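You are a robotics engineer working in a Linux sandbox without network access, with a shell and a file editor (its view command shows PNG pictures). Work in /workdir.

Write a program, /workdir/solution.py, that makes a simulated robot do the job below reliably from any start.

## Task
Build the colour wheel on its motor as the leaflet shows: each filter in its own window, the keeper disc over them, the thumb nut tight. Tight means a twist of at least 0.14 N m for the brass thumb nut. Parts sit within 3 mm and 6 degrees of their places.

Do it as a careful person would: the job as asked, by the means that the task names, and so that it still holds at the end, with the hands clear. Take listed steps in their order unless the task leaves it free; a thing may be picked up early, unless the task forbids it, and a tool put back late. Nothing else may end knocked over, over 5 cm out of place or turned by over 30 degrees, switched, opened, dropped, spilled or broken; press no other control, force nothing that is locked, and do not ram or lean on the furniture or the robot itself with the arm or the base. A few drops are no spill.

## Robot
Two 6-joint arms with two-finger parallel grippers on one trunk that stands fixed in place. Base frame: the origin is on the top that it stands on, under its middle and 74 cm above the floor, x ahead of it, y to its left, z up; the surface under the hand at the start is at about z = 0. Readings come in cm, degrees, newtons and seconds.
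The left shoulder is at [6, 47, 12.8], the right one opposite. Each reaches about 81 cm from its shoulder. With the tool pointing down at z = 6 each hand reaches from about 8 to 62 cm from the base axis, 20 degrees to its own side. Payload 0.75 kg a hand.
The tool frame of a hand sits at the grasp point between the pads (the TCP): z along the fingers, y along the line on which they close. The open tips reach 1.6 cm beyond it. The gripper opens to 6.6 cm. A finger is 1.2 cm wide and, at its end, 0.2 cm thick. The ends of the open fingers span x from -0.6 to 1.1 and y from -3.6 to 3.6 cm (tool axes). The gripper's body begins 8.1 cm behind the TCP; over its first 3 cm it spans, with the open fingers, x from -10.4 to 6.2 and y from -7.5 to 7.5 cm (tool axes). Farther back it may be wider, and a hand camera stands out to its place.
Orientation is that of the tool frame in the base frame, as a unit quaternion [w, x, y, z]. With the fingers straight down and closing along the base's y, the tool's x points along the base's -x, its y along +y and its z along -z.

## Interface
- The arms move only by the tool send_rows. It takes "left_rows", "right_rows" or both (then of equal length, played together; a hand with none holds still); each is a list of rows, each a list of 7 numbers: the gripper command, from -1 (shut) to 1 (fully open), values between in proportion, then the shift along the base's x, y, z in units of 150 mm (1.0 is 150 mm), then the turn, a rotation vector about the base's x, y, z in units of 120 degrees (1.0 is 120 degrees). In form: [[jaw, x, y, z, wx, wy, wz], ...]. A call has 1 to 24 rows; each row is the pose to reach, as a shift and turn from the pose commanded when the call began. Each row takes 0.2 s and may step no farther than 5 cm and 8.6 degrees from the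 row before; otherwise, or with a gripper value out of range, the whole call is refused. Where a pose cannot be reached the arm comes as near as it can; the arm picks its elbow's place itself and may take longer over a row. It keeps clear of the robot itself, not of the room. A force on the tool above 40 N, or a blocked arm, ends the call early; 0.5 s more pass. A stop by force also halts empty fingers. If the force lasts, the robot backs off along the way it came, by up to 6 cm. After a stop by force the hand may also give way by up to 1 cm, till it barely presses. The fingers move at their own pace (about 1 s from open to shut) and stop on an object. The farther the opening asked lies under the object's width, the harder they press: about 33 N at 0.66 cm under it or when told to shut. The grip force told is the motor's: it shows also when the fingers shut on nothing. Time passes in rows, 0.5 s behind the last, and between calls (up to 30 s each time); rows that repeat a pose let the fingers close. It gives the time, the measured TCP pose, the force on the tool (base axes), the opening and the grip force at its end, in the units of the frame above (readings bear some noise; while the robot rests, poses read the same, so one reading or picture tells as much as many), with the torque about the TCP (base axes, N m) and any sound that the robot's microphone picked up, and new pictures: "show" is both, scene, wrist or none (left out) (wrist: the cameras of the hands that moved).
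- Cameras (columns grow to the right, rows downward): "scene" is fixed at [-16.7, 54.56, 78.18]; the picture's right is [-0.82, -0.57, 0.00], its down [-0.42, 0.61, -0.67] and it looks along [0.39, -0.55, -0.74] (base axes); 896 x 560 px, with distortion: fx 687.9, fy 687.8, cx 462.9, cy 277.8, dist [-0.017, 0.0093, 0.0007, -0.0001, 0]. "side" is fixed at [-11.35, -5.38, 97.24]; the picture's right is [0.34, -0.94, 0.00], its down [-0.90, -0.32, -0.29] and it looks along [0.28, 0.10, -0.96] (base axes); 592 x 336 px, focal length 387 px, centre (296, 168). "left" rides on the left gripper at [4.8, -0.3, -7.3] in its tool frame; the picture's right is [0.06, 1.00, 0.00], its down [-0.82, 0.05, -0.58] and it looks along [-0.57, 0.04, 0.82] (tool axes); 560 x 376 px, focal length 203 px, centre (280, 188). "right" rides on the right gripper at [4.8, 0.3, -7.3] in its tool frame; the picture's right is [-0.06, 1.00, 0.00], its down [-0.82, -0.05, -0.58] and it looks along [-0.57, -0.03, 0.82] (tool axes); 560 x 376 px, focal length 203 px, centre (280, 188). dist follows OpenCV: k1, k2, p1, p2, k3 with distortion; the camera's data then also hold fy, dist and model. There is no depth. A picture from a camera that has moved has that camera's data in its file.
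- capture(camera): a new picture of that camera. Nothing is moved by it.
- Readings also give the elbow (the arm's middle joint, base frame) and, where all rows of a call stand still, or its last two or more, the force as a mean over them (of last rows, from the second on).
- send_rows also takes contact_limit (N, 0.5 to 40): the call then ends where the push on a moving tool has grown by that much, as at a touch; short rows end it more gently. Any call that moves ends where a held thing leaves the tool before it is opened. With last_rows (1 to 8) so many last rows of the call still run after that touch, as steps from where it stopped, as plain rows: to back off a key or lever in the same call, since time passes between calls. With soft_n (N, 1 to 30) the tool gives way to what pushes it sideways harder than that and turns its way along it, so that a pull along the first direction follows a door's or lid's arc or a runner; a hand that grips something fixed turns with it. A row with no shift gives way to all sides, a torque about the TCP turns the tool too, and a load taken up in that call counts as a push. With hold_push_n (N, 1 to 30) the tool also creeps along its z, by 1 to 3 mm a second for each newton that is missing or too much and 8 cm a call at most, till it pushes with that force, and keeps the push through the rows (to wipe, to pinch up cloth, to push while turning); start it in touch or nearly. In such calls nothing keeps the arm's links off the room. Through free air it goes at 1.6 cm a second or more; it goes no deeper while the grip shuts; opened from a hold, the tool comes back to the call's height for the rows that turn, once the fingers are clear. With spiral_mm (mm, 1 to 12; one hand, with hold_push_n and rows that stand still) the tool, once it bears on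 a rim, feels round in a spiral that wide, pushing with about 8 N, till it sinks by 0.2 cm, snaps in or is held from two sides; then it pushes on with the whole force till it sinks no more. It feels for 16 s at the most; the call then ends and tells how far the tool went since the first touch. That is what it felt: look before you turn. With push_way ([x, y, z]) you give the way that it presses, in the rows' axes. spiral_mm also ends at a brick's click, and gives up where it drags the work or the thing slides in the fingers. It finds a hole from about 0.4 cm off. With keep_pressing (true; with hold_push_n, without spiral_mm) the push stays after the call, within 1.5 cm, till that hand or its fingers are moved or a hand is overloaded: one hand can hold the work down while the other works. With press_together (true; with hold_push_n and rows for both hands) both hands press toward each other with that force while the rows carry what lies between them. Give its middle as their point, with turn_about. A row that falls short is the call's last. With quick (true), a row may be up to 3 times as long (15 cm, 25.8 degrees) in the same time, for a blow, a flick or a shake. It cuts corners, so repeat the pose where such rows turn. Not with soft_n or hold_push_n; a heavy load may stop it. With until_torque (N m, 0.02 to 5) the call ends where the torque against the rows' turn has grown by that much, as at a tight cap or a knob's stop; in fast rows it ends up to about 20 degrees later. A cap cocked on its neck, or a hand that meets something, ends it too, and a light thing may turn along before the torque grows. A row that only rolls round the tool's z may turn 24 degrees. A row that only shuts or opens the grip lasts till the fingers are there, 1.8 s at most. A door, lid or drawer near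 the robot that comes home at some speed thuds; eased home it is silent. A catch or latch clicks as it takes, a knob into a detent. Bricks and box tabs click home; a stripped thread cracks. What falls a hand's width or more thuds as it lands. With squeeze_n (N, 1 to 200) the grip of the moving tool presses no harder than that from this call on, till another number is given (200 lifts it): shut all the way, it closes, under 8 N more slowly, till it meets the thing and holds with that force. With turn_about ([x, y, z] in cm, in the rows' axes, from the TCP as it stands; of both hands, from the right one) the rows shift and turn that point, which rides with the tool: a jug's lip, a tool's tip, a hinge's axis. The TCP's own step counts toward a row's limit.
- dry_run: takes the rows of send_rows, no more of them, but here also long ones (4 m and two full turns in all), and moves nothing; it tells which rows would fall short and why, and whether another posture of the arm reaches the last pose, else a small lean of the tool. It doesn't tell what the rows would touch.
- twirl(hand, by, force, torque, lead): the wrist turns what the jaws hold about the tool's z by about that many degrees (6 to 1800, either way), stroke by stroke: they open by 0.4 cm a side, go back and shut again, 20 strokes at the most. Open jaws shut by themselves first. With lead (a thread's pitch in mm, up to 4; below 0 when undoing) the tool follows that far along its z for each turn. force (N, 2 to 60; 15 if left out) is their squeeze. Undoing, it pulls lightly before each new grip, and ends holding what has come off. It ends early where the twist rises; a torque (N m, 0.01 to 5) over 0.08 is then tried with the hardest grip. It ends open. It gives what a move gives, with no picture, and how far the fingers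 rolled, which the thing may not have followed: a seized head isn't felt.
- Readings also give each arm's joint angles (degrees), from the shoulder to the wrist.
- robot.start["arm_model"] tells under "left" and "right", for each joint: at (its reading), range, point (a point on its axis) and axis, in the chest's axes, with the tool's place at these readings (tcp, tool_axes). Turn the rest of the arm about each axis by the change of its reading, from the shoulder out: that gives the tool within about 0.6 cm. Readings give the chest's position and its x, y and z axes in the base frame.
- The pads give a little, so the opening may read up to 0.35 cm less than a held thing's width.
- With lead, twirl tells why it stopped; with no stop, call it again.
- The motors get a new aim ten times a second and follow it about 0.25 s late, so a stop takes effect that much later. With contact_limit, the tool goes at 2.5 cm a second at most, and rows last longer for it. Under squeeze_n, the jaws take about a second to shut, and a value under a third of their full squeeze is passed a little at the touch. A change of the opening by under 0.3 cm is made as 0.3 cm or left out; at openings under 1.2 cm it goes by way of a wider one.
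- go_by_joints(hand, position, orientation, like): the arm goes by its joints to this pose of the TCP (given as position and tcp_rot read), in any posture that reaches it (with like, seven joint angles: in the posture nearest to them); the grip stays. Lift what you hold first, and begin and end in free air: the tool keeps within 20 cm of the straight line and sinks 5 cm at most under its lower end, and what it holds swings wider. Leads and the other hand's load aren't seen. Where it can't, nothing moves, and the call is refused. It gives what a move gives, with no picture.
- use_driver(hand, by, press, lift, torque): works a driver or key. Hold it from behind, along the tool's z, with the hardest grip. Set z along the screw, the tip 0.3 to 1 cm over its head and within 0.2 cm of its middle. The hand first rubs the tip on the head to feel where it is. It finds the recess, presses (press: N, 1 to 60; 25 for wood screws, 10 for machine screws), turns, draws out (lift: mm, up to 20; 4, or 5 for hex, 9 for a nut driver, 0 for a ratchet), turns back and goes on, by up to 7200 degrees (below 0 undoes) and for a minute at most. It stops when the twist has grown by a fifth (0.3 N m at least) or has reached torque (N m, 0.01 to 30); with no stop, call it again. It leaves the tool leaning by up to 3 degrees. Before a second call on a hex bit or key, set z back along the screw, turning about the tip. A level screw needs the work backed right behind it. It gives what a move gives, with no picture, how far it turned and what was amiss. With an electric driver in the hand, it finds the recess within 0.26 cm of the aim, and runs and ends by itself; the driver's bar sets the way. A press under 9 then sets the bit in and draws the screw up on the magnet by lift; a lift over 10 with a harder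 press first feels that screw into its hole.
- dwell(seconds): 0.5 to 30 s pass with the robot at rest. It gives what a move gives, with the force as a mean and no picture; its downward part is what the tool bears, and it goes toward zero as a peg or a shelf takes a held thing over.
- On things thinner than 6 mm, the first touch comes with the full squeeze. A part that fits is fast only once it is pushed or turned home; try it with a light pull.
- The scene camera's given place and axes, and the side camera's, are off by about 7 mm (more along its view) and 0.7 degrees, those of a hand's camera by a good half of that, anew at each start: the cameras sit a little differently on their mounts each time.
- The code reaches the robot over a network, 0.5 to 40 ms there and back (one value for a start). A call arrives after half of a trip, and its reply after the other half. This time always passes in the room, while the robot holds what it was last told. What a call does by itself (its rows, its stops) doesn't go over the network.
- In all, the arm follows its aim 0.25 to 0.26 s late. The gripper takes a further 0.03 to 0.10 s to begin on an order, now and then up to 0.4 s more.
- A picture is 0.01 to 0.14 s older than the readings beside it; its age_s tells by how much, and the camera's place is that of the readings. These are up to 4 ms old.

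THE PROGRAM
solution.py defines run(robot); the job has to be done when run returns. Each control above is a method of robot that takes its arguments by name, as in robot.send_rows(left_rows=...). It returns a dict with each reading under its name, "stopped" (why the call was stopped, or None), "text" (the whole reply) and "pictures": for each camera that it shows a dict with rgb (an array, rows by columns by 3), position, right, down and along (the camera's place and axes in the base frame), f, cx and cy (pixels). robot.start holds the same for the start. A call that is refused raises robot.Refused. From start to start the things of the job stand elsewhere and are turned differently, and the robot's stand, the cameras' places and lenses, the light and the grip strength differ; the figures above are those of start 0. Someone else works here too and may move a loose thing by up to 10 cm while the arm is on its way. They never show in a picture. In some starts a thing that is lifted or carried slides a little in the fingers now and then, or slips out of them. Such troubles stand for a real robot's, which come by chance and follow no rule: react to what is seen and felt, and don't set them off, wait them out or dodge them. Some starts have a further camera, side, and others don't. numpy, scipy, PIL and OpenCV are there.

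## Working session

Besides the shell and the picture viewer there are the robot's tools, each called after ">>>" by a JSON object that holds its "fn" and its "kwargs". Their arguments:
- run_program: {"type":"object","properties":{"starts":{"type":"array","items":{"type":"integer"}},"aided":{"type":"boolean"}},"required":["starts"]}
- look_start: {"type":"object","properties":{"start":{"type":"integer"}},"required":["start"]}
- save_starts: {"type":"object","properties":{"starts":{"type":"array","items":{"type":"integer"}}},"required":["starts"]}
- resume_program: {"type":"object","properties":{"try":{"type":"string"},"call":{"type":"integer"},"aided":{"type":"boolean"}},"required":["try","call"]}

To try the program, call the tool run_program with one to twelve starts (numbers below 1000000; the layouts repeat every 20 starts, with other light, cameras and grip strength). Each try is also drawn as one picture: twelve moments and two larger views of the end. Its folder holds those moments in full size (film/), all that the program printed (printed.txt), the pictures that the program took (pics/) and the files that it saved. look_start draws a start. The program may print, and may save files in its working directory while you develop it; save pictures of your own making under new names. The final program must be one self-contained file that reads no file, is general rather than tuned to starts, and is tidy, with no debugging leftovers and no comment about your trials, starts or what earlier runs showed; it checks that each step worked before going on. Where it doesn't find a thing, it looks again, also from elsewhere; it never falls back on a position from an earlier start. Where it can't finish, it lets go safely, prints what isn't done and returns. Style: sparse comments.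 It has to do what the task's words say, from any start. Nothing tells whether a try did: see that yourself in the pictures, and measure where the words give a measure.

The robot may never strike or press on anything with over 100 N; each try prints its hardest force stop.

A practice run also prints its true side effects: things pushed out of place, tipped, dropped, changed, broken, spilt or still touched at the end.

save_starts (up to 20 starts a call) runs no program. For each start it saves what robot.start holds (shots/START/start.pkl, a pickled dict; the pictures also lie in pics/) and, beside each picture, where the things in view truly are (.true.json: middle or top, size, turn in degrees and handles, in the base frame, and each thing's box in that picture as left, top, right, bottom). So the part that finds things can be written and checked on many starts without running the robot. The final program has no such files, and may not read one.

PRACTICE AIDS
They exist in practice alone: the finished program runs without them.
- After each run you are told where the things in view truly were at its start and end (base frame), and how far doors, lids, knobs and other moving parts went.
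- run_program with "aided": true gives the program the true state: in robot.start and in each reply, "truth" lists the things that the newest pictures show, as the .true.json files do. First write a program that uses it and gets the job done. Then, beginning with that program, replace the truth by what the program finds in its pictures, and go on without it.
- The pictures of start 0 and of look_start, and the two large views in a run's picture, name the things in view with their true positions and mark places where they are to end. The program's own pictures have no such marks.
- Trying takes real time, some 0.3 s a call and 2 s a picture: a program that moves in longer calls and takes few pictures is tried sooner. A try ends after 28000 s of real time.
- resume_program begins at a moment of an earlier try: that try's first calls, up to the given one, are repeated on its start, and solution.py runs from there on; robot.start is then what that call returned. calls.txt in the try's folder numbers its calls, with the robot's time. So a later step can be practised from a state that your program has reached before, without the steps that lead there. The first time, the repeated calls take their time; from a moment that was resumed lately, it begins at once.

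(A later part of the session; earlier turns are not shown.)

>>> {"fn": "run_program", "kwargs": {"starts": [108,109,110,111,112,113,114,115,116,117,118,119], "aided": true}}

```text
start 108: the program ran to its end; ended at 830 s after 515 calls; force stops 0; side effects: none; picture: runs/028_start108/film.png
truly, at the start (base frame, cm): filter wheel middle [21.0, 34.1, 1.0], turned 13.0 degrees; red filter middle [25.9, -30.8, 0.9], turned 90.0 degrees; green filter middle [3.9, -9.1, 0.9], turned 128.0 degrees; blue filter middle [44.5, -4.6, 0.9], turned -82.0 degrees; yellow filter middle [15.3, -15.4, 0.9], turned -92.0 degrees; purple filter middle [41.5, -23.0, 0.9], turned -178.0 degrees; orange filter middle [43.4, 3.0, 0.9], turned -115.0 degrees; teal filter middle [29.7, -24.1, 0.9], turned 89.0 degrees; pink filter middle [20.2, -11.7, 0.9], turned 176.0 degrees; keeper disc middle [43.9, 14.9, 0.7], turned -24.0 degrees; brass thumb nut middle [25.7, -18.9, 0.8], turned -122.0 degrees; motor plate middle [26.0, 5.0, 4.7], turned -90.0 degrees; colour wheel leaflet middle [63.5, 6.8, 13.3], turned -86.0 degrees
truly, at the end (base frame, cm): filter wheel middle [26.0, 5.0, 5.6], turned -91.0 degrees; red filter middle [21.6, 1.5, 5.6], turned 170.0 degrees; green filter middle [24.9, -0.5, 5.6], turned -174.0 degrees; blue filter middle [28.6, 0.1, 5.6], turned -61.0 degrees; yellow filter middle [31.1, 3.0, 5.6], turned -111.0 degrees; purple filter middle [31.3, 6.8, 5.6], turned -122.0 degrees; orange filter middle [28.9, 9.8, 5.6], turned -111.0 degrees; teal filter middle [25.1, 10.5, 5.6], turned 107.0 degrees; pink filter middle [21.8, 8.8, 5.6], turned 174.0 degrees; keeper disc middle [26.0, 5.0, 7.3], turned -27.0 degrees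; brass thumb nut middle [26.0, 5.0, 8.7], turned 141.0 degrees; motor plate middle [26.0, 5.0, 4.7], turned -90.0 degrees
keeper: the keeper is not where it was
   at 318 true [45.31 20.2   0.7 ] tilt 0
keeper: the keeper does not sit in its place
   at 347 true [27.56  4.33  8.3 ] tilt 0
   STOP 500 send_rows stopped in row 20 (left hand): the torque grew by the amount asked; the commanded pose is now the measured one
The colour wheel is built and its nut is tight.
calls 516 cpu 89

start 109: the program ran to its end; ended at 748 s after 506 calls; force stops 0; side effects: none; picture: runs/028_start109/film.png
truly, at the start (base frame, cm): filter wheel middle [22.2, 36.2, 1.0], turned -176.0 degrees; red filter middle [16.5, -30.5, 0.9], turned -109.0 degrees; green filter middle [46.4, -5.6, 0.9], turned -14.0 degrees; blue filter middle [35.2, -24.0, 0.9], turned 154.0 degrees; yellow filter middle [26.2, 17.4, 0.9], turned -14.0 degrees; purple filter middle [13.9, -3.7, 0.9], turned -14.0 degrees; orange filter middle [47.2, 11.1, 0.9], turned 6.0 degrees; teal filter middle [47.5, -14.9, 0.9], turned 105.0 degrees; pink filter middle [34.7, -13.9, 0.9], turned -67.0 degrees; keeper disc middle [39.8, 28.3, 0.7], turned 18.0 degrees; brass thumb nut middle [29.8, -21.8, 0.8], turned 66.0 degrees; motor plate middle [31.0, 5.0, 4.7], turned -90.0 degrees; colour wheel leaflet middle [66.6, 2.8, 13.3], turned -82.0 degrees
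truly, at the end (base frame, cm): filter wheel middle [30.9, 5.0, 5.6], turned -88.0 degrees; red filter middle [26.8, 1.3, 5.6], turned -57.0 degrees; green filter middle [30.1, -0.5, 5.6], turned -6.0 degrees; blue filter middle [33.9, 0.2, 5.6], turned -148.0 degrees; yellow filter middle [36.2, 3.3, 5.6], turned -20.0 degrees; purple filter middle [36.1, 7.1, 5.6], turned -48.0 degrees; orange filter middle [33.5, 10.0, 5.6], turned 28.0 degrees; teal filter middle [29.8, 10.5, 5.6], turned 133.0 degrees; pink filter middle [26.5, 8.5, 5.6], turned -41.0 degrees; keeper disc middle [30.9, 5.1, 7.3], turned -25.0 degrees; brass thumb nut middle [30.9, 5.0, 8.7], turned 144.0 degrees; motor plate middle [30.9, 5.0, 4.7], turned -90.0 degrees
   STOP 487 send_rows stopped in row 20 (left hand): the torque grew by the amount asked; the commanded pose is now the measured one
The colour wheel is built and its nut is tight.
calls 507 cpu 66

start 110: the program ran to its end; ended at 718 s after 461 calls; force stops 0; side effects: none; picture: runs/028_start110/film.png
truly, at the start (base frame, cm): filter wheel middle [21.8, 25.8, 1.0], turned -59.0 degrees; red filter middle [39.0, -20.4, 0.9], turned 29.0 degrees; green filter middle [31.4, -12.6, 0.9], turned -112.0 degrees; blue filter middle [26.8, -22.8, 0.9], turned 70.0 degrees; yellow filter middle [12.6, -14.9, 0.9], turned -157.0 degrees; purple filter middle [42.4, -6.0, 0.9], turned -10.0 degrees; orange filter middle [51.9, -24.4, 0.9], turned 102.0 degrees; teal filter middle [44.7, -31.1, 0.9], turned 53.0 degrees; pink filter middle [50.4, -16.3, 0.9], turned 150.0 degrees; keeper disc middle [44.6, 19.3, 0.7], turned 149.0 degrees; brass thumb nut middle [40.8, 6.1, 0.8], turned -24.0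 degrees; motor plate middle [26.0, 0.0, 4.7], turned -90.0 degrees; colour wheel leaflet middle [65.3, -2.4, 13.3], turned -90.0 degrees
truly, at the end (base frame, cm): filter wheel middle [26.0, 0.0, 5.6], turned -87.0 degrees; red filter middle [21.9, -3.8, 5.6], turned 107.0 degrees; green filter middle [25.3, -5.6, 5.6], turned -107.0 degrees; blue filter middle [29.0, -4.7, 5.6], turned 86.0 degrees; yellow filter middle [31.3, -1.7, 5.6], turned -156.0 degrees; purple filter middle [31.2, 2.2, 5.6], turned 69.0 degrees; orange filter middle [28.6, 4.9, 5.6], turned 138.0 degrees; teal filter middle [24.8, 5.4, 5.6], turned 32.0 degrees; pink filter middle [21.6, 3.4, 5.6], turned 139.0 degrees; keeper disc middle [26.0, 0.0, 7.3], turned 125.0 degrees; brass thumb nut middle [26.0, 0.0, 8.7], turned -20.0 degrees; motor plate middle [26.0, 0.0, 4.7], turned -90.0 degrees
   STOP 445 send_rows stopped in row 16 (left hand): the torque grew by the amount asked; the commanded pose is now the measured one
The colour wheel is built and its nut is tight.
calls 462 cpu 65

start 111: the program ran to its end; ended at 757 s after 495 calls; force stops 0; side effects: none; picture: runs/028_start111/film.png
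truly, at the start (base frame, cm): filter wheel middle [25.2, 34.8, 1.0], turned -107.0 degrees; red filter middle [33.4, -16.7, 0.9], turned 70.0 degrees; green filter middle [23.4, -30.7, 0.9], turned 14.0 degrees; blue filter middle [29.2, -24.9, 0.9], turned 179.0 degrees; yellow filter middle [44.4, 7.1, 0.9], turned -69.0 degrees; purple filter middle [41.2, -12.5, 0.9], turned -101.0 degrees; orange filter middle [48.9, -25.9, 0.9], turned -131.0 degrees; teal filter middle [37.8, -30.7, 0.9], turned 7.0 degrees; pink filter middle [49.1, -6.4, 0.9], turned 74.0 degrees; keeper disc middle [50.2, 16.8, 0.7], turned 15.0 degrees; brass thumb nut middle [15.9, -10.5, 0.8], turned -30.0 degrees; motor plate middle [31.0, 5.0, 4.7], turned -90.0 degrees; colour wheel leaflet middle [69.1, 5.7, 13.3], turned -91.0 degrees
truly, at the end (base frame, cm): filter wheel middle [31.0, 5.0, 5.6], turned -92.0 degrees; red filter middle [26.7, 1.5, 5.6], turned 138.0 degrees; green filter middle [29.9, -0.5, 5.6], turned 9.0 degrees; blue filter middle [33.7, 0.1, 5.6], turned 150.0 degrees; yellow filter middle [36.2, 3.0, 5.6], turned -136.0 degrees; purple filter middle [36.3, 6.9, 5.6], turned -60.0 degrees; orange filter middle [34.0, 9.8, 5.6], turned -146.0 degrees; teal filter middle [30.2, 10.6, 5.6], turned 54.0 degrees; pink filter middle [26.8, 8.7, 5.6], turned 101.0 degrees; keeper disc middle [31.0, 5.1, 7.3], turned -64.0 degrees; brass thumb nut middle [31.0, 5.0, 8.7], turned -15.0 degrees; motor plate middle [31.0, 5.0, 4.7], turned -90.0 degrees
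   STOP 482 send_rows stopped in row 4 (left hand): the torque grew by the amount asked; the commanded pose is now the measured one
The colour wheel is built and its nut is tight.
calls 496 cpu 66

start 112: the program ran to its end; ended at 771 s after 498 calls; force stops 0; side effects: none; picture: runs/028_start112/film.png
truly, at the start (base frame, cm): filter wheel middle [29.7, 26.9, 1.0], turned -169.0 degrees; red filter middle [29.4, -13.5, 0.9], turned 10.0 degrees; green filter middle [42.7, -13.0, 0.9], turned 33.0 degrees; blue filter middle [45.5, 17.4, 0.9], turned 52.0 degrees; yellow filter middle [30.6, -21.5, 0.9], turned 17.0 degrees; purple filter middle [52.2, -30.4, 0.9], turned -172.0 degrees; orange filter middle [45.4, 1.7, 0.9], turned 121.0 degrees; teal filter middle [11.3, -23.5, 0.9], turned -9.0 degrees; pink filter middle [31.3, -28.1, 0.9], turned -143.0 degrees; keeper disc middle [47.7, 29.3, 0.7], turned 132.0 degrees; brass thumb nut middle [39.5, -20.8, 0.8], turned -128.0 degrees; motor plate middle [31.0, 5.0, 4.7], turned -90.0 degrees; colour wheel leaflet middle [65.3, -1.6, 13.3], turned -88.0 degrees
truly, at the end (base frame, cm): filter wheel middle [31.0, 5.0, 5.6], turned -90.0 degrees; red filter middle [26.8, 1.4, 5.6], turned 63.0 degrees; green filter middle [30.1, -0.5, 5.6], turned 46.0 degrees; blue filter middle [33.9, 0.2, 5.6], turned 126.0 degrees; yellow filter middle [36.3, 3.1, 5.6], turned 30.0 degrees; purple filter middle [36.3, 6.9, 5.6], turned -104.0 degrees; orange filter middle [33.8, 9.9, 5.6], turned 127.0 degrees; teal filter middle [30.1, 10.5, 5.6], turned -84.0 degrees; pink filter middle [26.8, 8.6, 5.6], turned -112.0 degrees; keeper disc middle [31.0, 5.0, 7.3], turned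 98.0 degrees; brass thumb nut middle [31.0, 5.0, 8.7], turned -37.0 degrees; motor plate middle [31.0, 5.0, 4.7], turned -90.0 degrees
   STOP 480 send_rows stopped in row 19 (left hand): the torque grew by the amount asked; the commanded pose is now the measured one
The colour wheel is built and its nut is tight.
calls 499 cpu 65

start 113: the program ran to its end; ended at 875 s after 562 calls; force stops 0; side effects: none; picture: runs/028_start113/film.png
truly, at the start (base frame, cm): filter wheel middle [20.0, 23.8, 1.0], turned 2.0 degrees; red filter middle [34.3, -24.7, 0.9], turned 65.0 degrees; green filter middle [50.9, -17.6, 0.9], turned -140.0 degrees; blue filter middle [21.1, -35.2, 0.9], turned 67.0 degrees; yellow filter middle [18.1, -9.4, 0.9], turned 163.0 degrees; purple filter middle [49.0, -11.2, 0.9], turned 117.0 degrees; orange filter middle [41.3, -7.1, 0.9], turned 79.0 degrees; teal filter middle [15.4, -17.8, 0.9], turned -107.0 degrees; pink filter middle [43.2, -23.1, 0.9], turned 85.0 degrees; keeper disc middle [36.8, 27.6, 0.7], turned 77.0 degrees; brass thumb nut middle [7.4, -5.7, 0.8], turned 148.0 degrees; motor plate middle [31.0, 5.0, 4.7], turned -90.0 degrees; colour wheel leaflet middle [67.9, -7.1, 13.3], turned -95.0 degrees
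truly, at the end (base frame, cm): filter wheel middle [31.0, 5.0, 5.6], turned -91.0 degrees; red filter middle [26.7, 1.5, 5.6], turned 145.0 degrees; green filter middle [29.9, -0.5, 5.6], turned -168.0 degrees; blue filter middle [33.7, 0.0, 5.6], turned -136.0 degrees; yellow filter middle [36.2, 3.0, 5.6], turned 170.0 degrees; purple filter middle [36.3, 6.8, 5.6], turned 164.0 degrees; orange filter middle [33.9, 9.8, 5.6], turned 120.0 degrees; teal filter middle [30.1, 10.5, 5.6], turned -98.0 degrees; pink filter middle [26.8, 8.6, 5.6], turned 115.0 degrees; keeper disc middle [31.0, 5.0, 7.3], turned 41.0 degrees; brass thumb nut middle [31.0, 5.0, 8.7], turned 87.0 degrees; motor plate middle [31.0, 5.0, 4.7], turned -90.0 degrees
yellow: the yellow does not go in
   at 178 true [38.6   3.55  6.8 ] tilt 1
yellow: the yellow is not where it was
   at 195 true [14.1  14.07  0.9 ] tilt 0
   STOP 543 send_rows stopped in row 20 (left hand): the torque grew by the amount asked; the commanded pose is now the measured one
The colour wheel is built and its nut is tight.
calls 563 cpu 86

start 114: the program ran to its end; ended at 1024 s after 784 calls; force stops 0; side effects: none; picture: runs/028_start114/film.png
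truly, at the start (base frame, cm): filter wheel middle [12.9, 25.4, 1.0], turned -167.0 degrees; red filter middle [49.5, -6.4, 0.9], turned -156.0 degrees; green filter middle [31.3, -24.9, 0.9], turned -59.0 degrees; blue filter middle [37.7, 18.4, 0.9], turned -143.0 degrees; yellow filter middle [37.7, -10.9, 0.9], turned 34.0 degrees; purple filter middle [49.8, 15.2, 0.9], turned 119.0 degrees; orange filter middle [46.1, -17.3, 0.9], turned -63.0 degrees; teal filter middle [21.9, -6.8, 0.9], turned -7.0 degrees; pink filter middle [38.1, -31.1, 0.9], turned -69.0 degrees; keeper disc middle [30.1, 31.1, 0.7], turned -103.0 degrees; brass thumb nut middle [8.2, -14.3, 0.8], turned -130.0 degrees; motor plate middle [31.0, 5.0, 4.7], turned -90.0 degrees; colour wheel leaflet middle [66.2, -3.9, 13.3], turned -84.0 degrees
truly, at the end (base frame, cm): filter wheel middle [31.0, 5.0, 5.6], turned -90.0 degrees; red filter middle [26.7, 1.4, 5.6], turned -69.0 degrees; green filter middle [30.0, -0.5, 5.6], turned -41.0 degrees; blue filter middle [33.8, 0.2, 5.6], turned 123.0 degrees; yellow filter middle [36.2, 3.1, 5.6], turned 50.0 degrees; purple filter middle [36.2, 6.9, 5.6], turned 152.0 degrees; orange filter middle [33.8, 9.8, 5.6], turned -71.0 degrees; teal filter middle [30.0, 10.5, 5.6], turned 54.0 degrees; pink filter middle [26.7, 8.6, 5.6], turned -22.0 degrees; keeper disc middle [31.0, 5.0, 7.3], turned -150.0 degrees; brass thumb nut middle [31.0, 5.0, 8.7], turned -44.0 degrees; motor plate middle [31.0, 5.0, 4.7], turned -90.0 degrees
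teal: the teal does not go in
   at 385 true [29.2  11.19  6.8 ] tilt 2
   STOP 747 send_rows stopped in row 13 (left hand): the torque grew by the amount asked; the commanded pose is now the measured one
   STOP 771 send_rows stopped in row 3 (left hand): the torque grew by the amount asked; the commanded pose is now the measured one
The colour wheel is built and its nut is tight.
calls 785 cpu 85

start 115: the program ran to its end; ended at 645 s after 444 calls; force stops 0; side effects: none; picture: runs/028_start115/film.png
truly, at the start (base frame, cm): filter wheel middle [23.7, 37.8, 1.0], turned 177.0 degrees; red filter middle [51.2, 11.1, 0.9], turned -28.0 degrees; green filter middle [34.4, -15.2, 0.9], turned -114.0 degrees; blue filter middle [8.8, 5.1, 0.9], turned -73.0 degrees; yellow filter middle [49.4, 1.5, 0.9], turned 52.0 degrees; purple filter middle [36.6, -7.3, 0.9], turned -10.0 degrees; orange filter middle [25.8, -20.3, 0.9], turned -47.0 degrees; teal filter middle [18.2, -9.0, 0.9], turned -101.0 degrees; pink filter middle [36.8, -21.8, 0.9], turned -147.0 degrees; keeper disc middle [43.8, 26.8, 0.7], turned 78.0 degrees; brass thumb nut middle [44.1, -4.3, 0.8], turned 84.0 degrees; motor plate middle [31.0, 10.0, 4.7], turned -90.0 degrees; colour wheel leaflet middle [65.1, 5.9, 13.3], turned -90.0 degrees
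truly, at the end (base frame, cm): filter wheel middle [30.9, 10.1, 5.6], turned -86.0 degrees; red filter middle [26.9, 6.1, 5.6], turned 87.0 degrees; green filter middle [30.3, 4.5, 5.6], turned -114.0 degrees; blue filter middle [34.0, 5.4, 5.6], turned 1.0 degrees; yellow filter middle [36.8, 8.5, 6.2], turned 45.0 degrees; purple filter middle [36.0, 12.4, 5.6], turned 8.0 degrees; orange filter middle [33.3, 15.1, 5.6], turned -1.0 degrees; teal filter middle [29.5, 15.5, 5.6], turned -38.0 degrees; pink filter middle [26.4, 13.3, 5.6], turned -96.0 degrees; keeper disc middle [30.9, 10.1, 7.3], turned 87.0 degrees; brass thumb nut middle [22.8, -3.5, 0.8], turned -48.0 degrees; motor plate middle [30.9, 10.1, 4.7], turned -90.0 degrees
   STOP 408 send_rows stopped in row 7 (left hand): the held thing left the tool; the commanded pose is now the measured one
nut: stopped in row 7 (left hand): the held thing left the tool; the commanded pose is now the measured one
   at 408 true [22.73 -1.99  0.8 ] tilt 180
nut: the right arm falls short of its aim
   at 422 true [22.73 -1.99  0.8 ] tilt 180
nut: the right arm falls short of its aim
   at 424 true [22.73 -1.99  0.8 ] tilt 180
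nut: the right arm falls short of its aim
   at 426 true [22.73 -1.99  0.8 ] tilt 180
nut: the right arm falls short of its aim
   at 428 true [22.83 -2.09  0.8 ] tilt 180
nut: the right arm falls short of its aim
   at 430 true [22.83 -2.09  0.8 ] tilt 180
nut: the right arm falls short of its aim
   at 432 true [22.83 -2.09  0.8 ] tilt 180
nut: the right arm falls short of its aim
   at 434 true [22.83 -2.09  0.8 ] tilt 180
nut: the right arm falls short of its aim
   at 436 true [22.83 -2.09  0.8 ] tilt 180
nut: the right arm falls short of its aim
   at 438 true [22.83 -2.09  0.8 ] tilt 180
nut: the right arm falls short of its aim
   at 440 true [22.83 -2.09  0.8 ] tilt 180
Not finished: the nut could not be mounted. Not mounted: nut.
calls 445 cpu 93

start 116: the program ran to its end; ended at 741 s after 475 calls; force stops 0; side effects: none; picture: runs/028_start116/film.png
truly, at the start (base frame, cm): filter wheel middle [13.1, 23.7, 1.0], turned 92.0 degrees; red filter middle [10.8, -26.5, 0.9], turned -160.0 degrees; green filter middle [23.0, -10.7, 0.9], turned -70.0 degrees; blue filter middle [34.2, -8.5, 0.9], turned -144.0 degrees; yellow filter middle [48.2, -15.6, 0.9], turned 42.0 degrees; purple filter middle [50.8, -24.6, 0.9], turned 105.0 degrees; orange filter middle [49.8, 10.6, 0.9], turned -41.0 degrees; teal filter middle [45.0, -5.2, 0.9], turned -3.0 degrees; pink filter middle [9.4, -15.7, 0.9], turned -78.0 degrees; keeper disc middle [43.9, 32.7, 0.7], turned 50.0 degrees; brass thumb nut middle [12.1, 4.2, 0.8], turned 27.0 degrees; motor plate middle [31.0, 5.0, 4.7], turned -90.0 degrees; colour wheel leaflet middle [68.1, 4.7, 13.3], turned -92.0 degrees
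truly, at the end (base frame, cm): filter wheel middle [31.0, 5.0, 5.6], turned -88.0 degrees; red filter middle [26.8, 1.3, 5.6], turned -126.0 degrees; green filter middle [30.2, -0.5, 5.6], turned -78.0 degrees; blue filter middle [33.9, 0.3, 5.6], turned -107.0 degrees; yellow filter middle [36.3, 3.2, 5.6], turned 68.0 degrees; purple filter middle [36.2, 7.2, 5.6], turned 167.0 degrees; orange filter middle [33.7, 9.9, 5.6], turned -13.0 degrees; teal filter middle [29.9, 10.5, 5.6], turned 9.0 degrees; pink filter middle [26.7, 8.5, 5.6], turned -50.0 degrees; keeper disc middle [31.0, 5.0, 7.3], turned -27.0 degrees; brass thumb nut middle [31.0, 5.0, 8.7], turned 125.0 degrees; motor plate middle [31.0, 5.0, 4.7], turned -90.0 degrees
   STOP 456 send_rows stopped in row 15 (left hand): the torque grew by the amount asked; the commanded pose is now the measured one
The colour wheel is built and its nut is tight.
calls 476 cpu 71

start 117: the program ran to its end; ended at 743 s after 466 calls; force stops 0; side effects: none; picture: runs/028_start117/film.png
truly, at the start (base frame, cm): filter wheel middle [7.6, 22.9, 1.0], turned 76.0 degrees; red filter middle [31.8, -13.5, 0.9], turned -119.0 degrees; green filter middle [46.0, -19.0, 0.9], turned -151.0 degrees; blue filter middle [7.0, -18.4, 0.9], turned 7.0 degrees; yellow filter middle [22.4, -16.7, 0.9], turned -165.0 degrees; purple filter middle [41.2, 9.6, 0.9], turned -105.0 degrees; orange filter middle [37.9, -19.6, 0.9], turned -145.0 degrees; teal filter middle [-0.3, -22.3, 0.9], turned 103.0 degrees; pink filter middle [25.2, -25.7, 0.9], turned 138.0 degrees; keeper disc middle [24.3, 17.2, 0.7], turned -90.0 degrees; brass thumb nut middle [28.7, -37.9, 0.8], turned -100.0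 degrees; motor plate middle [26.0, 0.0, 4.7], turned -90.0 degrees; colour wheel leaflet middle [56.8, 10.1, 13.3], turned -96.0 degrees
truly, at the end (base frame, cm): filter wheel middle [26.0, 0.0, 5.6], turned -91.0 degrees; red filter middle [21.7, -3.6, 5.6], turned -58.0 degrees; green filter middle [25.0, -5.5, 5.6], turned -73.0 degrees; blue filter middle [28.8, -4.8, 5.6], turned 25.0 degrees; yellow filter middle [31.3, -1.9, 5.6], turned -175.0 degrees; purple filter middle [31.3, 1.8, 5.6], turned -65.0 degrees; orange filter middle [28.9, 4.9, 5.6], turned -164.0 degrees; teal filter middle [25.1, 5.5, 5.6], turned 170.0 degrees; pink filter middle [21.8, 3.6, 5.6], turned 158.0 degrees; keeper disc middle [26.0, 0.0, 7.3], turned -133.0 degrees; brass thumb nut middle [26.0, 0.0, 8.7], turned -48.0 degrees; motor plate middle [26.0, 0.0, 4.7], turned -90.0 degrees
yellow: the yellow is not where it was
   at 96 true [ 18.74 -11.99   0.9 ] tilt 0
   STOP 448 send_rows stopped in row 19 (right hand): the torque grew by the amount asked; the commanded pose is now the measured one
The colour wheel is built and its nut is tight.
calls 467 cpu 65

start 118: the program ran to its end; ended at 699 s after 442 calls; force stops 0; side effects: none; picture: runs/028_start118/film.png
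truly, at the start (base frame, cm): filter wheel middle [10.6, 27.6, 1.0], turned 152.0 degrees; red filter middle [18.2, -36.2, 0.9], turned -115.0 degrees; green filter middle [14.4, -25.2, 0.9], turned 174.0 degrees; blue filter middle [9.8, -19.3, 0.9], turned 82.0 degrees; yellow filter middle [35.5, -34.9, 0.9], turned 22.0 degrees; purple filter middle [14.0, 11.3, 0.9], turned 176.0 degrees; orange filter middle [26.7, -24.3, 0.9], turned 78.0 degrees; teal filter middle [8.2, -29.6, 0.9], turned -137.0 degrees; pink filter middle [34.1, -18.4, 0.9], turned 89.0 degrees; keeper disc middle [37.9, -8.7, 0.7], turned -66.0 degrees; brass thumb nut middle [41.4, -28.6, 0.8], turned -127.0 degrees; colour wheel leaflet middle [57.3, -18.0, 13.3], turned -96.0 degrees
truly, at the end (base frame, cm): filter wheel middle [21.0, -5.0, 5.6], turned -90.0 degrees; red filter middle [16.7, -8.6, 5.6], turned -148.0 degrees; green filter middle [20.0, -10.5, 5.6], turned 155.0 degrees; blue filter middle [23.8, -9.8, 5.6], turned 80.0 degrees; yellow filter middle [26.2, -6.9, 5.6], turned 81.0 degrees; purple filter middle [26.2, -3.1, 5.6], turned 155.0 degrees; orange filter middle [23.8, -0.2, 5.6], turned 59.0 degrees; teal filter middle [20.0, 0.5, 5.6], turned -176.0 degrees; pink filter middle [16.7, -1.4, 5.6], turned 114.0 degrees; keeper disc middle [21.0, -5.0, 7.3], turned -58.0 degrees; brass thumb nut middle [21.0, -5.0, 8.7], turned -129.0 degrees; motor plate middle [21.0, -5.0, 4.7], turned -90.0 degrees; colour wheel leaflet middle [57.3, -18.0, 13.3], turned -96.0 degrees
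red: the red does not sit in its place
   at 182 true [17.08 -9.87  5.6 ] tilt 0
   STOP 425 send_rows stopped in row 19 (right hand): the torque grew by the amount asked; the commanded pose is now the measured one
The colour wheel is built and its nut is tight.
calls 443 cpu 67

start 119: the program ran to its end; ended at 871 s after 625 calls; force stops 0; side effects: none; picture: runs/028_start119/film.png
truly, at the start (base frame, cm): filter wheel middle [8.2, 26.3, 1.0], turned 136.0 degrees; red filter middle [26.9, -30.5, 0.9], turned 180.0 degrees; green filter middle [5.6, -23.9, 0.9], turned -53.0 degrees; blue filter middle [27.4, 18.0, 0.9], turned -176.0 degrees; yellow filter middle [28.8, -10.1, 0.9], turned -115.0 degrees; purple filter middle [30.8, -16.2, 0.9], turned -136.0 degrees; orange filter middle [32.7, 24.7, 0.9], turned 174.0 degrees; teal filter middle [2.2, 10.2, 0.9], turned 26.0 degrees; pink filter middle [15.6, -10.3, 0.9], turned -56.0 degrees; keeper disc middle [34.3, 4.6, 0.7], turned -76.0 degrees; brass thumb nut middle [38.5, -7.7, 0.8], turned -135.0 degrees; colour wheel leaflet middle [52.5, -0.4, 13.3], turned -92.0 degrees; motor plate middle [16.0, 5.0, 4.7], turned -90.0 degrees
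truly, at the end (base frame, cm): filter wheel middle [16.1, 4.8, 5.6], turned -90.0 degrees; red filter middle [11.8, 1.3, 5.6], turned 149.0 degrees; green filter middle [15.1, -0.7, 5.6], turned -138.0 degrees; blue filter middle [18.9, -0.1, 5.6], turned 144.0 degrees; yellow filter middle [21.3, 2.8, 5.6], turned -100.0 degrees; purple filter middle [21.3, 6.7, 5.6], turned -98.0 degrees; orange filter middle [18.9, 9.6, 5.6], turned 167.0 degrees; teal filter middle [15.2, 10.3, 5.6], turned -52.0 degrees; pink filter middle [11.8, 8.4, 5.6], turned -9.0 degrees; keeper disc middle [16.1, 4.8, 7.3], turned -51.0 degrees; brass thumb nut middle [16.1, 4.8, 8.7], turned -136.0 degrees; motor plate middle [16.1, 4.8, 4.7], turned -90.0 degrees
orange: the orange is not where it was
   at 318 true [30.99 31.55  0.9 ] tilt 0
   STOP 562 send_rows stopped in row 7 (right hand): the torque grew by the amount asked; the commanded pose is now the measured one
   STOP 588 send_rows stopped in row 2 (right hand): the torque grew by the amount asked; the commanded pose is now the measured one
   STOP 615 send_rows stopped in row 2 (right hand): the torque grew by the amount asked; the commanded pose is now the measured one
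The colour wheel is built and its nut is tight.
calls 626 cpu 75
```

```bash
cd /workdir; cat dev/tw.py dev/calls.py; python dev/tw.py 028_start115 yellow | tail -15; grep -n -E "yellow|nut" runs/028_start115/notes.txt | cut -c1-220 | tail -42
```

```text
import sys; sys.path.insert(0,'/workdir/dev')
from dbg import *
log=pickle.load(open(sys.argv[1]+'/log.pkl','rb')); nm=sys.argv[2]; last=None
for i,(n,k,o) in enumerate(log):
    for t in o.get('truth',[]):
        if nm in t['name']:
            v=(t['centre'],t.get('tilt'),t['yaw'])
            if v!=last: print(i,v)
            last=v
import sys; sys.path.insert(0,'/workdir/dev')
from dbg import *
log=pickle.load(open(f'/workdir/runs/{sys.argv[1]}/log.pkl','rb')); a,b=int(sys.argv[2]),int(sys.argv[3])
T={}
for k,(n,kw,o) in enumerate(log[:b+1]):
    T.update({t['name']:t for t in o.get('truth',[])})
    if k<a: continue
    h='left' if 'left_rows' in kw else 'right' if 'right_rows' in kw else kw.get('camera')
    if n!='send_rows':
        t=T['brass thumb nut']; print(k,n,h,'nut',t['centre'],t['yaw'],'plate',T['motor plate']['centre'][:2],T['motor plate']['yaw']); continue
    r=np.array(kw[h+'_rows']); q=o[h+'_joint angles']; w,x,y,z=o[h+'_tcp_rot']; R=Rotation.from_quat([x,y,z,w]).as_matrix()
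    print(k,h[0],len(r),'jaw %.1f'%r[-1,0],'d',r[-1,1:4]*15,'rz %.0f'%(r[-1,6]*120),{a:b for a,b in kw.items() if 'rows' not in a} or '','pos',o[h+'_position'],'roll',q[6],'F',o[h+'_contact_force'],'tq %.2f'%(-R[:,2]@o[h+'_ft_torque']),'w',o[h+'_width'],o[h+'_grasp_force'],'STOP'*bool(o['stopped']))
27:[70] seek yellow: scores=[0.64 0.47 0.41] at=[49.5  3.2] yaw=0.0 TRUE [49.28  3.28  0.9 ] yaw 143 tilt 0
36:[70] seek nut: scores=[0.61 0.27 0.25] at=[44.1 -2.6] yaw=0.0 TRUE [44.04 -2.58  0.8 ] yaw 175 tilt 0
50:[94] plan yellow: cost=4.83 yaw=315.0 lean=18.0 arm=left spots=0.0
51:[98] locate yellow: share 0.94 n 103 at [49.26  3.09  1.04] yaw -0.0 tilt 0.1  TRUE [49.28  3.28  0.9 ] yaw 143 tilt 0
52:[100] locate yellow: share 0.90 n 99 at [49.27  3.09  1.03] yaw -0.0 tilt 0.3  TRUE [49.28  3.28  0.9 ] yaw 143 tilt 0
54:[104] held yellow: share 0.81 n 92 at [49.28  2.81  3.57] yaw -0.0 tilt 0.4 change=[-0.09  0.01  0.1  -0.16  0.05  0.05] width=3.03 TRUE [49.28  2.98  3.5 ] yaw 144 tilt 0
55:[106] held yellow: share 0.85 n 98 at [35.91  9.47  7.41] yaw -9.7 tilt 1.3 change=[ 0.05 -0.03 -0.04  0.86  0.61 -0.28] width=3.03 TRUE [35.92  9.54  7.4 ] yaw 134 tilt 0
59:[113] held yellow: share 0.84 n 97 at [36.17  9.65  5.96] yaw -9.7 tilt 0.5 change=[ 0.03  0.02 -0.01 -0.04 -0.07  0.01] width=3.03 TRUE [36.11  9.74  5.9 ] yaw 134 tilt 1
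62:[115] held yellow: share 0.87 n 99 at [36.22  9.54  7.22] yaw -9.6 tilt 0.3 change=[-0.   -0.02 -0.01  0.13  0.02 -0.04] width=3.03 TRUE [36.21  9.64  7.2 ] yaw 134 tilt 1
66:[120] held yellow: share 0.88 n 98 at [36.06  9.79  5.78] yaw -9.4 tilt 1.1 change=[ 0.    0.02 -0.03  0.4   0.16 -0.13] width=3.03 TRUE [36.01  9.84  5.7 ] yaw 134 tilt 1
71:[124] check yellow: share 0.90 n 76 at [36.02  9.8   5.72] yaw 1.6 tilt 1.0 off=[-0.05 -0.01 -0.02] TRUE [36.01  9.84  5.6 ] yaw 135 tilt 0
226:[356] check yellow: share 0.83 n 210 at [36.05  9.54  5.63] yaw -0.8 tilt 2.0 off=[ 0.04 -0.05 -0.04] TRUE [36.02  9.54  5.6 ] yaw 132 tilt 0
253:[375] plan nut: cost=0.67 yaw=52.5 lean=6.0 arm=right spots=1.0
254:[379] locate nut: share 0.57 n 48 at [44.18 -2.58  0.65] yaw 0.0 tilt 0.2  TRUE [44.04 -2.58  0.8 ] yaw 175 tilt 0
255:[381] locate nut: share 0.55 n 46 at [44.24 -2.55  0.56] yaw 0.0 tilt 0.2  TRUE [44.04 -2.58  0.8 ] yaw 175 tilt 0
257:[387] held nut: share 0.75 n 63 at [44.36 -2.38  3.18] yaw 0.0 tilt 0.9 change=[-0.01  0.04 -0.01 -0.58  1.06  0.06] width=2.42 TRUE [44.14 -2.48  3.3 ] yaw 175 tilt 0
258:[387] set down nut: cost=0.7 at=[27.95 -2.15  2.17] lean=6.0 tilt=1.04 TRUE [44.14 -2.48  3.3 ] yaw 175 tilt 0
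259:[393] plan nut: cost=0.54 yaw=292.5 lean=0.0 arm=left spots=0.0
260:[397] locate nut: share 0.74 n 62 at [27.66 -2.1   0.82] yaw -0.0 tilt 0.1  TRUE [27.83 -2.14  0.8 ] yaw -177 tilt 0
261:[399] locate nut: share 0.88 n 74 at [27.71 -2.12  0.78] yaw -0.0 tilt 0.2  TRUE [27.83 -2.14  0.8 ] yaw -177 tilt 0
263:[407] held nut: share 0.87 n 66 at [27.6  -2.15  2.91] yaw -0.0 tilt 0.4 change=[ 0.    0.01  0.02 -0.37 -0.74 -0.  ] width=2.31 TRUE [27.73 -2.14  2.9 ] yaw -178 tilt 0
264:[408] trouble nut:  TRUE [22.73 -1.99  0.8 ] yaw 43 tilt 180
266:[417] rummage nut: share 0.71 n 237 at [22.64 -2.07  0.74] yaw 175.8 tilt 178.7 overlap=0.83 unrest=0.04 TRUE [22.73 -1.99  0.8 ] yaw 43 tilt 180
267:[417] plan nut: cost=15.35 yaw=337.5 lean=138.0 arm=right spots=15.0
268:[421] locate nut: share 0.62 n 69 at [22.8  -2.01  0.6 ] yaw 175.8 tilt 177.9  TRUE [22.73 -1.99  0.8 ] yaw 43 tilt 180
269:[422] trouble nut:  TRUE [22.73 -1.99  0.8 ] yaw 43 tilt 180
270:[424] trouble nut:  TRUE [22.73 -1.99  0.8 ] yaw 43 tilt 180
271:[426] trouble nut:  TRUE [22.73 -1.99  0.8 ] yaw 43 tilt 180
272:[428] trouble nut:  TRUE [22.83 -2.09  0.8 ] yaw 43 tilt 180
273:[430] trouble nut:  TRUE [22.83 -2.09  0.8 ] yaw 43 tilt 180
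274:[432] trouble nut:  TRUE [22.83 -2.09  0.8 ] yaw 43 tilt 180
275:[434] trouble nut:  TRUE [22.83 -2.09  0.8 ] yaw 43 tilt 180
276:[436] trouble nut:  TRUE [22.83 -2.09  0.8 ] yaw 43 tilt 180
277:[438] trouble nut:  TRUE [22.83 -2.09  0.8 ] yaw 43 tilt 180
278:[440] trouble nut:  TRUE [22.83 -2.09  0.8 ] yaw 43 tilt 180Traceback (most recent call last):
  File "/workdir/dev/tw.py", line 3, in <module>
    log=pickle.load(open(sys.argv[1]+'/log.pkl','rb')); nm=sys.argv[2]; last=None
                    ~~~~^^^^^^^^^^^^^^^^^^^^^^^^^^^^^
FileNotFoundError: [Errno 2] No such file or directory: '028_start115/log.pkl'
```

```bash
cd /workdir; python dev/tw.py runs/028_start115 yellow | tail -12; python dev/tw.py runs/028_start115 wheel | tail -12;  python dev/calls.py 028_start115 400 430 | cut -c1-220; sed -n 224,253p runs/028_start115/notes.txt | cut -c1-200
```

```text
331 ([36.3, 8.5, 5.6], 1, 48.0)
332 ([36.4, 8.6, 5.6], 0, 49.0)
336 ([36.4, 8.6, 5.6], 1, 49.0)
338 ([36.3, 8.6, 5.6], 0, 48.0)
341 ([36.3, 8.5, 5.6], 0, 48.0)
343 ([36.2, 8.0, 5.6], 0, 43.0)
344 ([36.2, 7.9, 5.6], 0, 41.0)
422 ([36.4, 8.9, 5.7], 6, 50.0)
423 ([36.4, 9.0, 5.7], 6, 50.0)
424 ([36.0, 9.3, 6.4], 36, 42.0)
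426 ([35.9, 9.4, 6.5], 41, 46.0)
428 ([36.8, 8.5, 6.2], 16, 45.0)
438 ([65.1, 5.9, 13.3], 0, -90.0)
439 ([30.9, 10.1, 5.6], 0, -86.0)
439 ([65.1, 5.9, 13.3], 0, -90.0)
440 ([30.9, 10.1, 5.6], 0, -86.0)
440 ([65.1, 5.9, 13.3], 0, -90.0)
441 ([30.9, 10.1, 5.6], 0, -86.0)
441 ([65.1, 5.9, 13.3], 0, -90.0)
442 ([30.9, 10.1, 5.6], 0, -86.0)
442 ([65.1, 5.9, 13.3], 0, -90.0)
443 ([30.9, 10.1, 5.6], 0, -86.0)
443 ([65.1, 5.9, 13.3], 0, -90.0)
444 ([30.9, 10.1, 5.6], 0, -86.0)
400 l 4 jaw 0.2 d [ 0.08  0.04 -1.49] rz -0  pos [27.65, -4.47, 1.88] roll -2.4 F [0.5, -1.5, 4.0] tq 0.02 w 3.79 0.0 
401 l 1 jaw 0.2 d [ 0.1  -0.18  1.51] rz -0  pos [27.58, -4.3, 1.79] roll -2.4 F [0.6, -2.8, -2.8] tq 0.01 w 3.79 0.0 
402 l 1 jaw 0.2 d [ 0.01 -0.04  0.06] rz -0  pos [27.6, -4.35, 1.81] roll -2.4 F [4.7, -11.4, -2.7] tq -0.04 w 3.79 0.1 
403 l 1 jaw 0.2 d [-0.02  0.05  0.04] rz -0  pos [27.67, -4.34, 1.81] roll -2.6 F [5.6, -12.0, -2.2] tq 0.02 w 3.79 0.1 
404 l 1 jaw 0.2 d [-0.14 -0.02  0.03] rz 0  pos [27.57, -4.33, 1.83] roll -2.6 F [4.3, -9.0, -3.7] tq -0.03 w 3.79 0.0 
405 l 2 jaw -1.0 d [0. 0. 0.] rz 0  pos [27.56, -4.29, 1.73] roll -2.6 F [5.8, -14.9, -0.2] tq -0.05 w 2.31 32.9 
406 l 5 jaw -1.0 d [-0.03 -0.12  2.72] rz -0  pos [27.55, -4.29, 3.87] roll -2.6 F [0.2, -1.6, -5.9] tq 0.00 w 2.31 32.9 
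407 capture left nut [27.8, -3.7, 2.9] 91.0 plate [31.0, 10.0] -90.0
408 l 10 jaw -1.0 d [ 3.21 14.19  6.49] rz 9  pos [30.07, 6.3, 12.39] roll -3.7 F [-1.4, 3.4, -0.7] tq 0.00 w 0.0 25.9 STOP
409 capture scene nut [22.8, -3.5, 0.8] -48.0 plate [31.0, 10.0] -90.0
410 l 5 jaw -1.0 d [ 0.26 -0.23  5.  ] rz -0  pos [30.35, 5.98, 16.25] roll -3.7 F [0.5, -1.1, -5.4] tq 0.01 w 0.0 25.5 
411 l 2 jaw 1.0 d [0. 0. 0.] rz 0  pos [30.35, 5.97, 16.52] roll -3.7 F [-0.9, 0.5, -4.9] tq 0.01 w 6.6 0.0 
412 l 14 jaw 1.0 d [2.19 4.35 5.37] rz -59  pos [32.61, 10.19, 21.83] roll -72.2 F [0.3, -0.7, -4.0] tq 0.05 w 6.6 0.0 
413 capture left nut [22.8, -3.5, 0.8] -48.0 plate [31.0, 10.0] -90.0
414 l 14 jaw 1.0 d [-4.77  0.05 -0.91] rz 60  pos [28.03, 10.14, 21.57] roll -2.0 F [5.7, -8.0, 1.9] tq 0.01 w 6.6 0.1 
415 capture left nut [22.8, -3.5, 0.8] -48.0 plate [31.0, 10.0] -90.0
416 l 14 jaw 1.0 d [-2.41 -4.38 -0.54] rz 60  pos [25.31, 6.05, 21.48] roll 67.9 F [-3.3, 10.4, -4.4] tq -0.02 w 6.6 0.1 
417 capture left nut [22.8, -3.5, 0.8] -48.0 plate [31.0, 10.0] -90.0
418 r 2 jaw 1.0 d [0. 0. 0.] rz 0  pos [25.72, -40.94, 20.05] roll 1.8 F [0.7, -0.9, 0.5] tq -0.03 w 6.6 0.1 
419 l 16 jaw 1.0 d [ 0.17 34.82 -1.85] rz -15  pos [25.66, 40.69, 20.24] roll 0.3 F [5.6, -2.4, 2.6] tq 0.01 w 6.6 0.2 
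420 r 18 jaw 1.0 d [ -2.48  38.1  -13.92] rz -31  pos [23.23, -3.16, 5.75] roll 58.5 F [-3.1, -3.9, 1.0] tq 0.01 w 6.6 0.1 
421 capture right nut [22.8, -3.5, 0.8] -48.0 plate [31.0, 10.0] -90.0
422 r 20 jaw 0.2 d [-1.    1.04 -1.93] rz 119  pos [27.16, -3.99, 3.78] roll 21.3 F [-4.9, -28.4, 1.8] tq -1.08 w 3.79 0.0 
423 capture scene nut [22.8, -3.5, 0.8] -48.0 plate [31.0, 10.0] -90.0
424 r 5 jaw 0.2 d [-0.27  0.47  3.65] rz 0  pos [26.37, -3.48, 4.79] roll 20.3 F [10.2, 0.1, 2.3] tq -0.99 w 3.79 0.0 
425 capture scene nut [22.8, -3.5, 0.8] -48.0 plate [31.0, 10.0] -90.0
426 r 5 jaw 0.2 d [-0.26  0.42  3.66] rz 0  pos [26.17, -3.53, 5.05] roll 20.3 F [14.6, 8.4, -4.5] tq -0.97 w 3.79 0.0 
427 capture scene nut [22.8, -3.5, 0.8] -48.0 plate [31.0, 10.0] -90.0
428 r 5 jaw 0.2 d [-0.25  0.41  3.66] rz 0  pos [23.37, -2.25, 6.3] roll 17.4 F [5.6, 7.3, -6.5] tq -0.45 w 3.79 0.1 
429 capture scene nut [22.8, -3.5, 0.8] -48.0 plate [30.9, 10.1] -90.0
430 r 5 jaw 0.2 d [-0.14  0.27  3.67] rz 0  pos [22.09, -1.74, 7.48] roll 15.0 F [5.0, 9.9, -6.1] tq -0.02 w 3.79 0.0 
[356] sight wheel: share 0.89 n 574 at [30.8  11.56  5.58] yaw -0.8 tilt 0.0  TRUE [30.79 11.59  5.6 ] yaw -0 tilt 0
[356] cocked: ratio=1.0 tilt=2.31
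[356] check yellow: share 0.83 n 210 at [36.05  9.54  5.63] yaw -0.8 tilt 2.0 off=[ 0.04 -0.05 -0.04] TRUE [36.02  9.54  5.6 ] yaw 132 tilt 0
[356] cocked: ratio=0.99 tilt=0.92
[356] check blue: share 0.83 n 210 at [33.58  6.66  5.6 ] yaw -0.8 tilt 0.9 off=[ 0.04  0.   -0.07] TRUE [33.54  6.72  5.6 ] yaw 53 tilt 0
[356] cocked: ratio=1.01 tilt=1.52
[356] check green: share 0.83 n 210 at [29.74  5.95  5.63] yaw -0.8 tilt 1.5 off=[-0.03 -0.13 -0.04] TRUE [29.75  5.98  5.6 ] yaw -28 tilt 0
[356] cocked: ratio=1.0 tilt=1.75
[356] check red: share 0.90 n 228 at [26.5   8.03  5.59] yaw -0.8 tilt 1.7 off=[ 0.05  0.04 -0.07] TRUE [26.53  8.05  5.6 ] yaw 171 tilt 0
[356] cocked: ratio=1.0 tilt=0.66
[356] check pink: share 0.87 n 218 at [26.53 15.24  5.68] yaw -0.8 tilt 0.6 off=[-0.04  0.03  0.02] TRUE [26.56 15.25  5.6 ] yaw -12 tilt 0
[356] cocked: ratio=1.0 tilt=0.06
[356] check teal: share 0.95 n 239 at [29.9  17.12  5.68] yaw -0.8 tilt 0.2 off=[-0.    0.04  0.02] TRUE [29.84 17.08  5.6 ] yaw 49 tilt 0
[356] cocked: ratio=1.01 tilt=2.28
[356] check orange: share 0.87 n 219 at [33.69 16.38  5.65] yaw -0.8 tilt 2.2 off=[ 0.05  0.03 -0.01] TRUE [33.65 16.42  5.6 ] yaw 86 tilt 0
[356] cocked: ratio=1.0 tilt=0.24
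[356] check purple: share 0.90 n 226 at [36.15 13.36  5.58] yaw -0.8 tilt 0.2 off=[ 0.06 -0.04 -0.09] TRUE [36.08 13.34  5.6 ] yaw 95 tilt 0
[356] plan keeper: cost=0.88 yaw=330.0 lean=0.0 arm=left spots=0.0
[358] locate keeper: share 0.96 n 104 at [43.58 28.46  0.74] yaw -0.0 tilt 0.1  TRUE [43.42 28.52  0.7 ] yaw 169 tilt 0
[360] locate keeper: share 0.90 n 85 at [43.58 28.47  0.75] yaw -0.0 tilt 0.1  TRUE [43.42 28.52  0.7 ] yaw 169 tilt 0
[361] grasp: miss=[-0.07  0.07 -0.1  -0.01  0.1  -0.09]
[364] held keeper: share 0.80 n 66 at [43.6  28.64  3.01] yaw -0.2 tilt 0.8 change=[-0.03  0.01 -0.02 -0.02  0.37 -0.  ] width=2.5 TRUE [43.42 28.62  2.9 ] yaw 171 tilt 1
[366] held keeper: share 0.72 n 59 at [30.79 11.55 11.47] yaw -5.8 tilt 0.8 change=[-0.   -0.02 -0.02 -0.17 -0.46  0.  ] width=2.5 TRUE [30.79 11.59 11.3 ] yaw 166 tilt 1
[366] sight wheel: share 0.96 n 67 at [30.77 11.59  5.63] yaw -0.8 tilt 0.2  TRUE [30.79 11.59  5.6 ] yaw -0 tilt 0
[369] above: miss=[ 0.04 -0.02  0.57] turn=[-0.19 -0.25  0.05]
[370] below: miss=[-0.02  0.01 -0.53]
[371] pressed: miss=[ 0.03 -0.05  1.1 ]
[375] sight wheel: share 0.96 n 100 at [30.76 11.59  5.6 ] yaw -0.8 tilt 0.2  TRUE [30.79 11.59  5.6 ] yaw -0 tilt 0
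[375] check keeper: share 0.87 n 67 at [30.72 11.62  7.34] yaw -0.8 tilt 0.8 off=[-0.02  0.03  0.04] TRUE [30.79 11.59  7.3 ] yaw 166 tilt 0
[375] plan nut: cost=0.67 yaw=52.5 lean=6.0 arm=right spots=1.0
```

```bash
cd /workdir; awk -F'[][]' '$2>=90 && $2<=140' runs/028_start113/notes.txt | grep -v cocked | cut -c1-230 | sed 's/change=\[[^]]*\]//' | head -48
```

```text
[90] above: miss=[-0.   -0.02  0.07] turn=[ 0.31  0.21 -0.09]
[91] below: miss=[-0.05  0.1  -1.02]
[92] pressed: miss=[-0.03  0.08  0.08]
[96] check wheel: share 0.83 n 169 at [33.13  4.71  5.65] yaw 2.1 tilt 0.2 off=[-0.02  0.07  0.05] TRUE [33.15  4.65  5.6 ] yaw 2 tilt 0
[96] plan yellow: cost=2.86 yaw=285.0 lean=6.0 arm=left spots=0.0
[99] locate yellow: share 0.88 n 96 at [ 20.76 -10.23   0.99] yaw -0.0 tilt 0.1  TRUE [ 20.78 -10.2    0.9 ] yaw -105 tilt 0
[101] locate yellow: share 0.88 n 96 at [ 20.74 -10.21   1.03] yaw -0.0 tilt 0.0  TRUE [ 20.78 -10.2    0.9 ] yaw -105 tilt 0
[104] grasp: miss=[-0.12 -0.    0.11 -0.13  0.45 -0.11]
[107] held yellow: share 0.81 n 89 at [ 20.62 -10.45   3.61] yaw -0.1 tilt 1.4  width=3.03 TRUE [ 20.58 -10.31   3.6 ] yaw -105 tilt 1
[109] held yellow: share 0.81 n 88 at [38.61  2.95  8.05] yaw 22.2 tilt 1.9  width=3.03 TRUE [38.61  3.05  8.1 ] yaw -83 tilt 2
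[109] sight wheel: share 0.86 n 114 at [33.09  4.74  5.65] yaw 2.1 tilt 0.1  TRUE [33.15  4.65  5.6 ] yaw 2 tilt 0
[114] above: miss=[ 0.04 -0.11  0.57] turn=[-0.57 -0.09  0.13]
[115] below: miss=[-0.08 -0.03 -0.25]
[116] held yellow: share 0.83 n 86 at [38.25  3.05  6.13] yaw 22.3 tilt 1.2  width=3.03 TRUE [38.31  3.04  6.1 ] yaw -83 tilt 1
[116] sight wheel: share 0.89 n 102 at [33.1   4.7   5.72] yaw 2.1 tilt 2.6  TRUE [33.15  4.65  5.6 ] yaw 2 tilt 2
[116] depth: at=[-0.15  0.08  0.58]
[118] held yellow: share 0.81 n 88 at [38.38  3.13  7.06] yaw 22.4 tilt 0.6  width=3.03 TRUE [38.41  3.14  7.  ] yaw -83 tilt 1
[118] sight wheel: share 0.86 n 106 at [33.09  4.74  5.67] yaw 2.4 tilt 0.1  TRUE [33.15  4.65  5.6 ] yaw 2 tilt 0
[125] above: miss=[ 0.08 -0.05  0.35] turn=[-0.46  0.06 -0.04]
[126] below: miss=[-0.02  0.05 -0.42]
[127] held yellow: share 0.84 n 89 at [38.38  3.1   5.98] yaw 22.3 tilt 1.3  width=3.03 TRUE [38.41  3.04  5.9 ] yaw -83 tilt 1
[127] sight wheel: share 0.87 n 100 at [33.1   4.72  5.76] yaw 2.8 tilt 4.1  TRUE [33.15  4.65  5.7 ] yaw 3 tilt 4
[127] depth: at=[-0.04  0.04  0.53]
[129] held yellow: share 0.81 n 88 at [38.42  3.    7.1 ] yaw 22.4 tilt 0.4  width=3.03 TRUE [38.41  3.04  7.1 ] yaw -83 tilt 1
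[129] sight wheel: share 0.84 n 107 at [33.09  4.73  5.67] yaw 3.6 tilt 0.1  TRUE [33.15  4.65  5.6 ] yaw 4 tilt 0
[131] above: miss=[ 0.02 -0.09  0.36] turn=[-0.04 -0.32 -0.12]
[132] below: miss=[-0.04 -0.05 -0.44]
[133] held yellow: share 0.86 n 91 at [38.36  3.1   5.99] yaw 22.2 tilt 1.9  width=3.03 TRUE [38.41  3.04  6.  ] yaw -83 tilt 2
[133] sight wheel: share 0.87 n 98 at [33.09  4.71  5.75] yaw 3.7 tilt 4.0  TRUE [33.15  4.65  5.7 ] yaw 4 tilt 4
[133] depth: at=[-0.07 -0.02  0.55]
[135] held yellow: share 0.85 n 90 at [38.52  2.93  7.46] yaw 22.5 tilt 0.4  width=3.03 TRUE [38.52  2.94  7.5 ] yaw -83 tilt 1
[135] sight wheel: share 0.85 n 111 at [33.09  4.72  5.69] yaw 3.1 tilt 0.1  TRUE [33.15  4.65  5.6 ] yaw 3 tilt 0
[137] above: miss=[ 0.01 -0.05  0.43] turn=[-0.32 -0.12  0.22]
[138] below: miss=[-0.03 -0.09 -0.32]
[139] held yellow: share 0.81 n 89 at [38.46  3.13  6.09] yaw 22.8 tilt 1.2  width=3.03 TRUE [38.51  3.14  6.1 ] yaw -83 tilt 1
[139] sight wheel: share 0.86 n 99 at [33.09  4.72  5.66] yaw 3.5 tilt 0.2  TRUE [33.15  4.65  5.6 ] yaw 4 tilt 0
[139] depth: at=[-0.    0.01  0.37]
```

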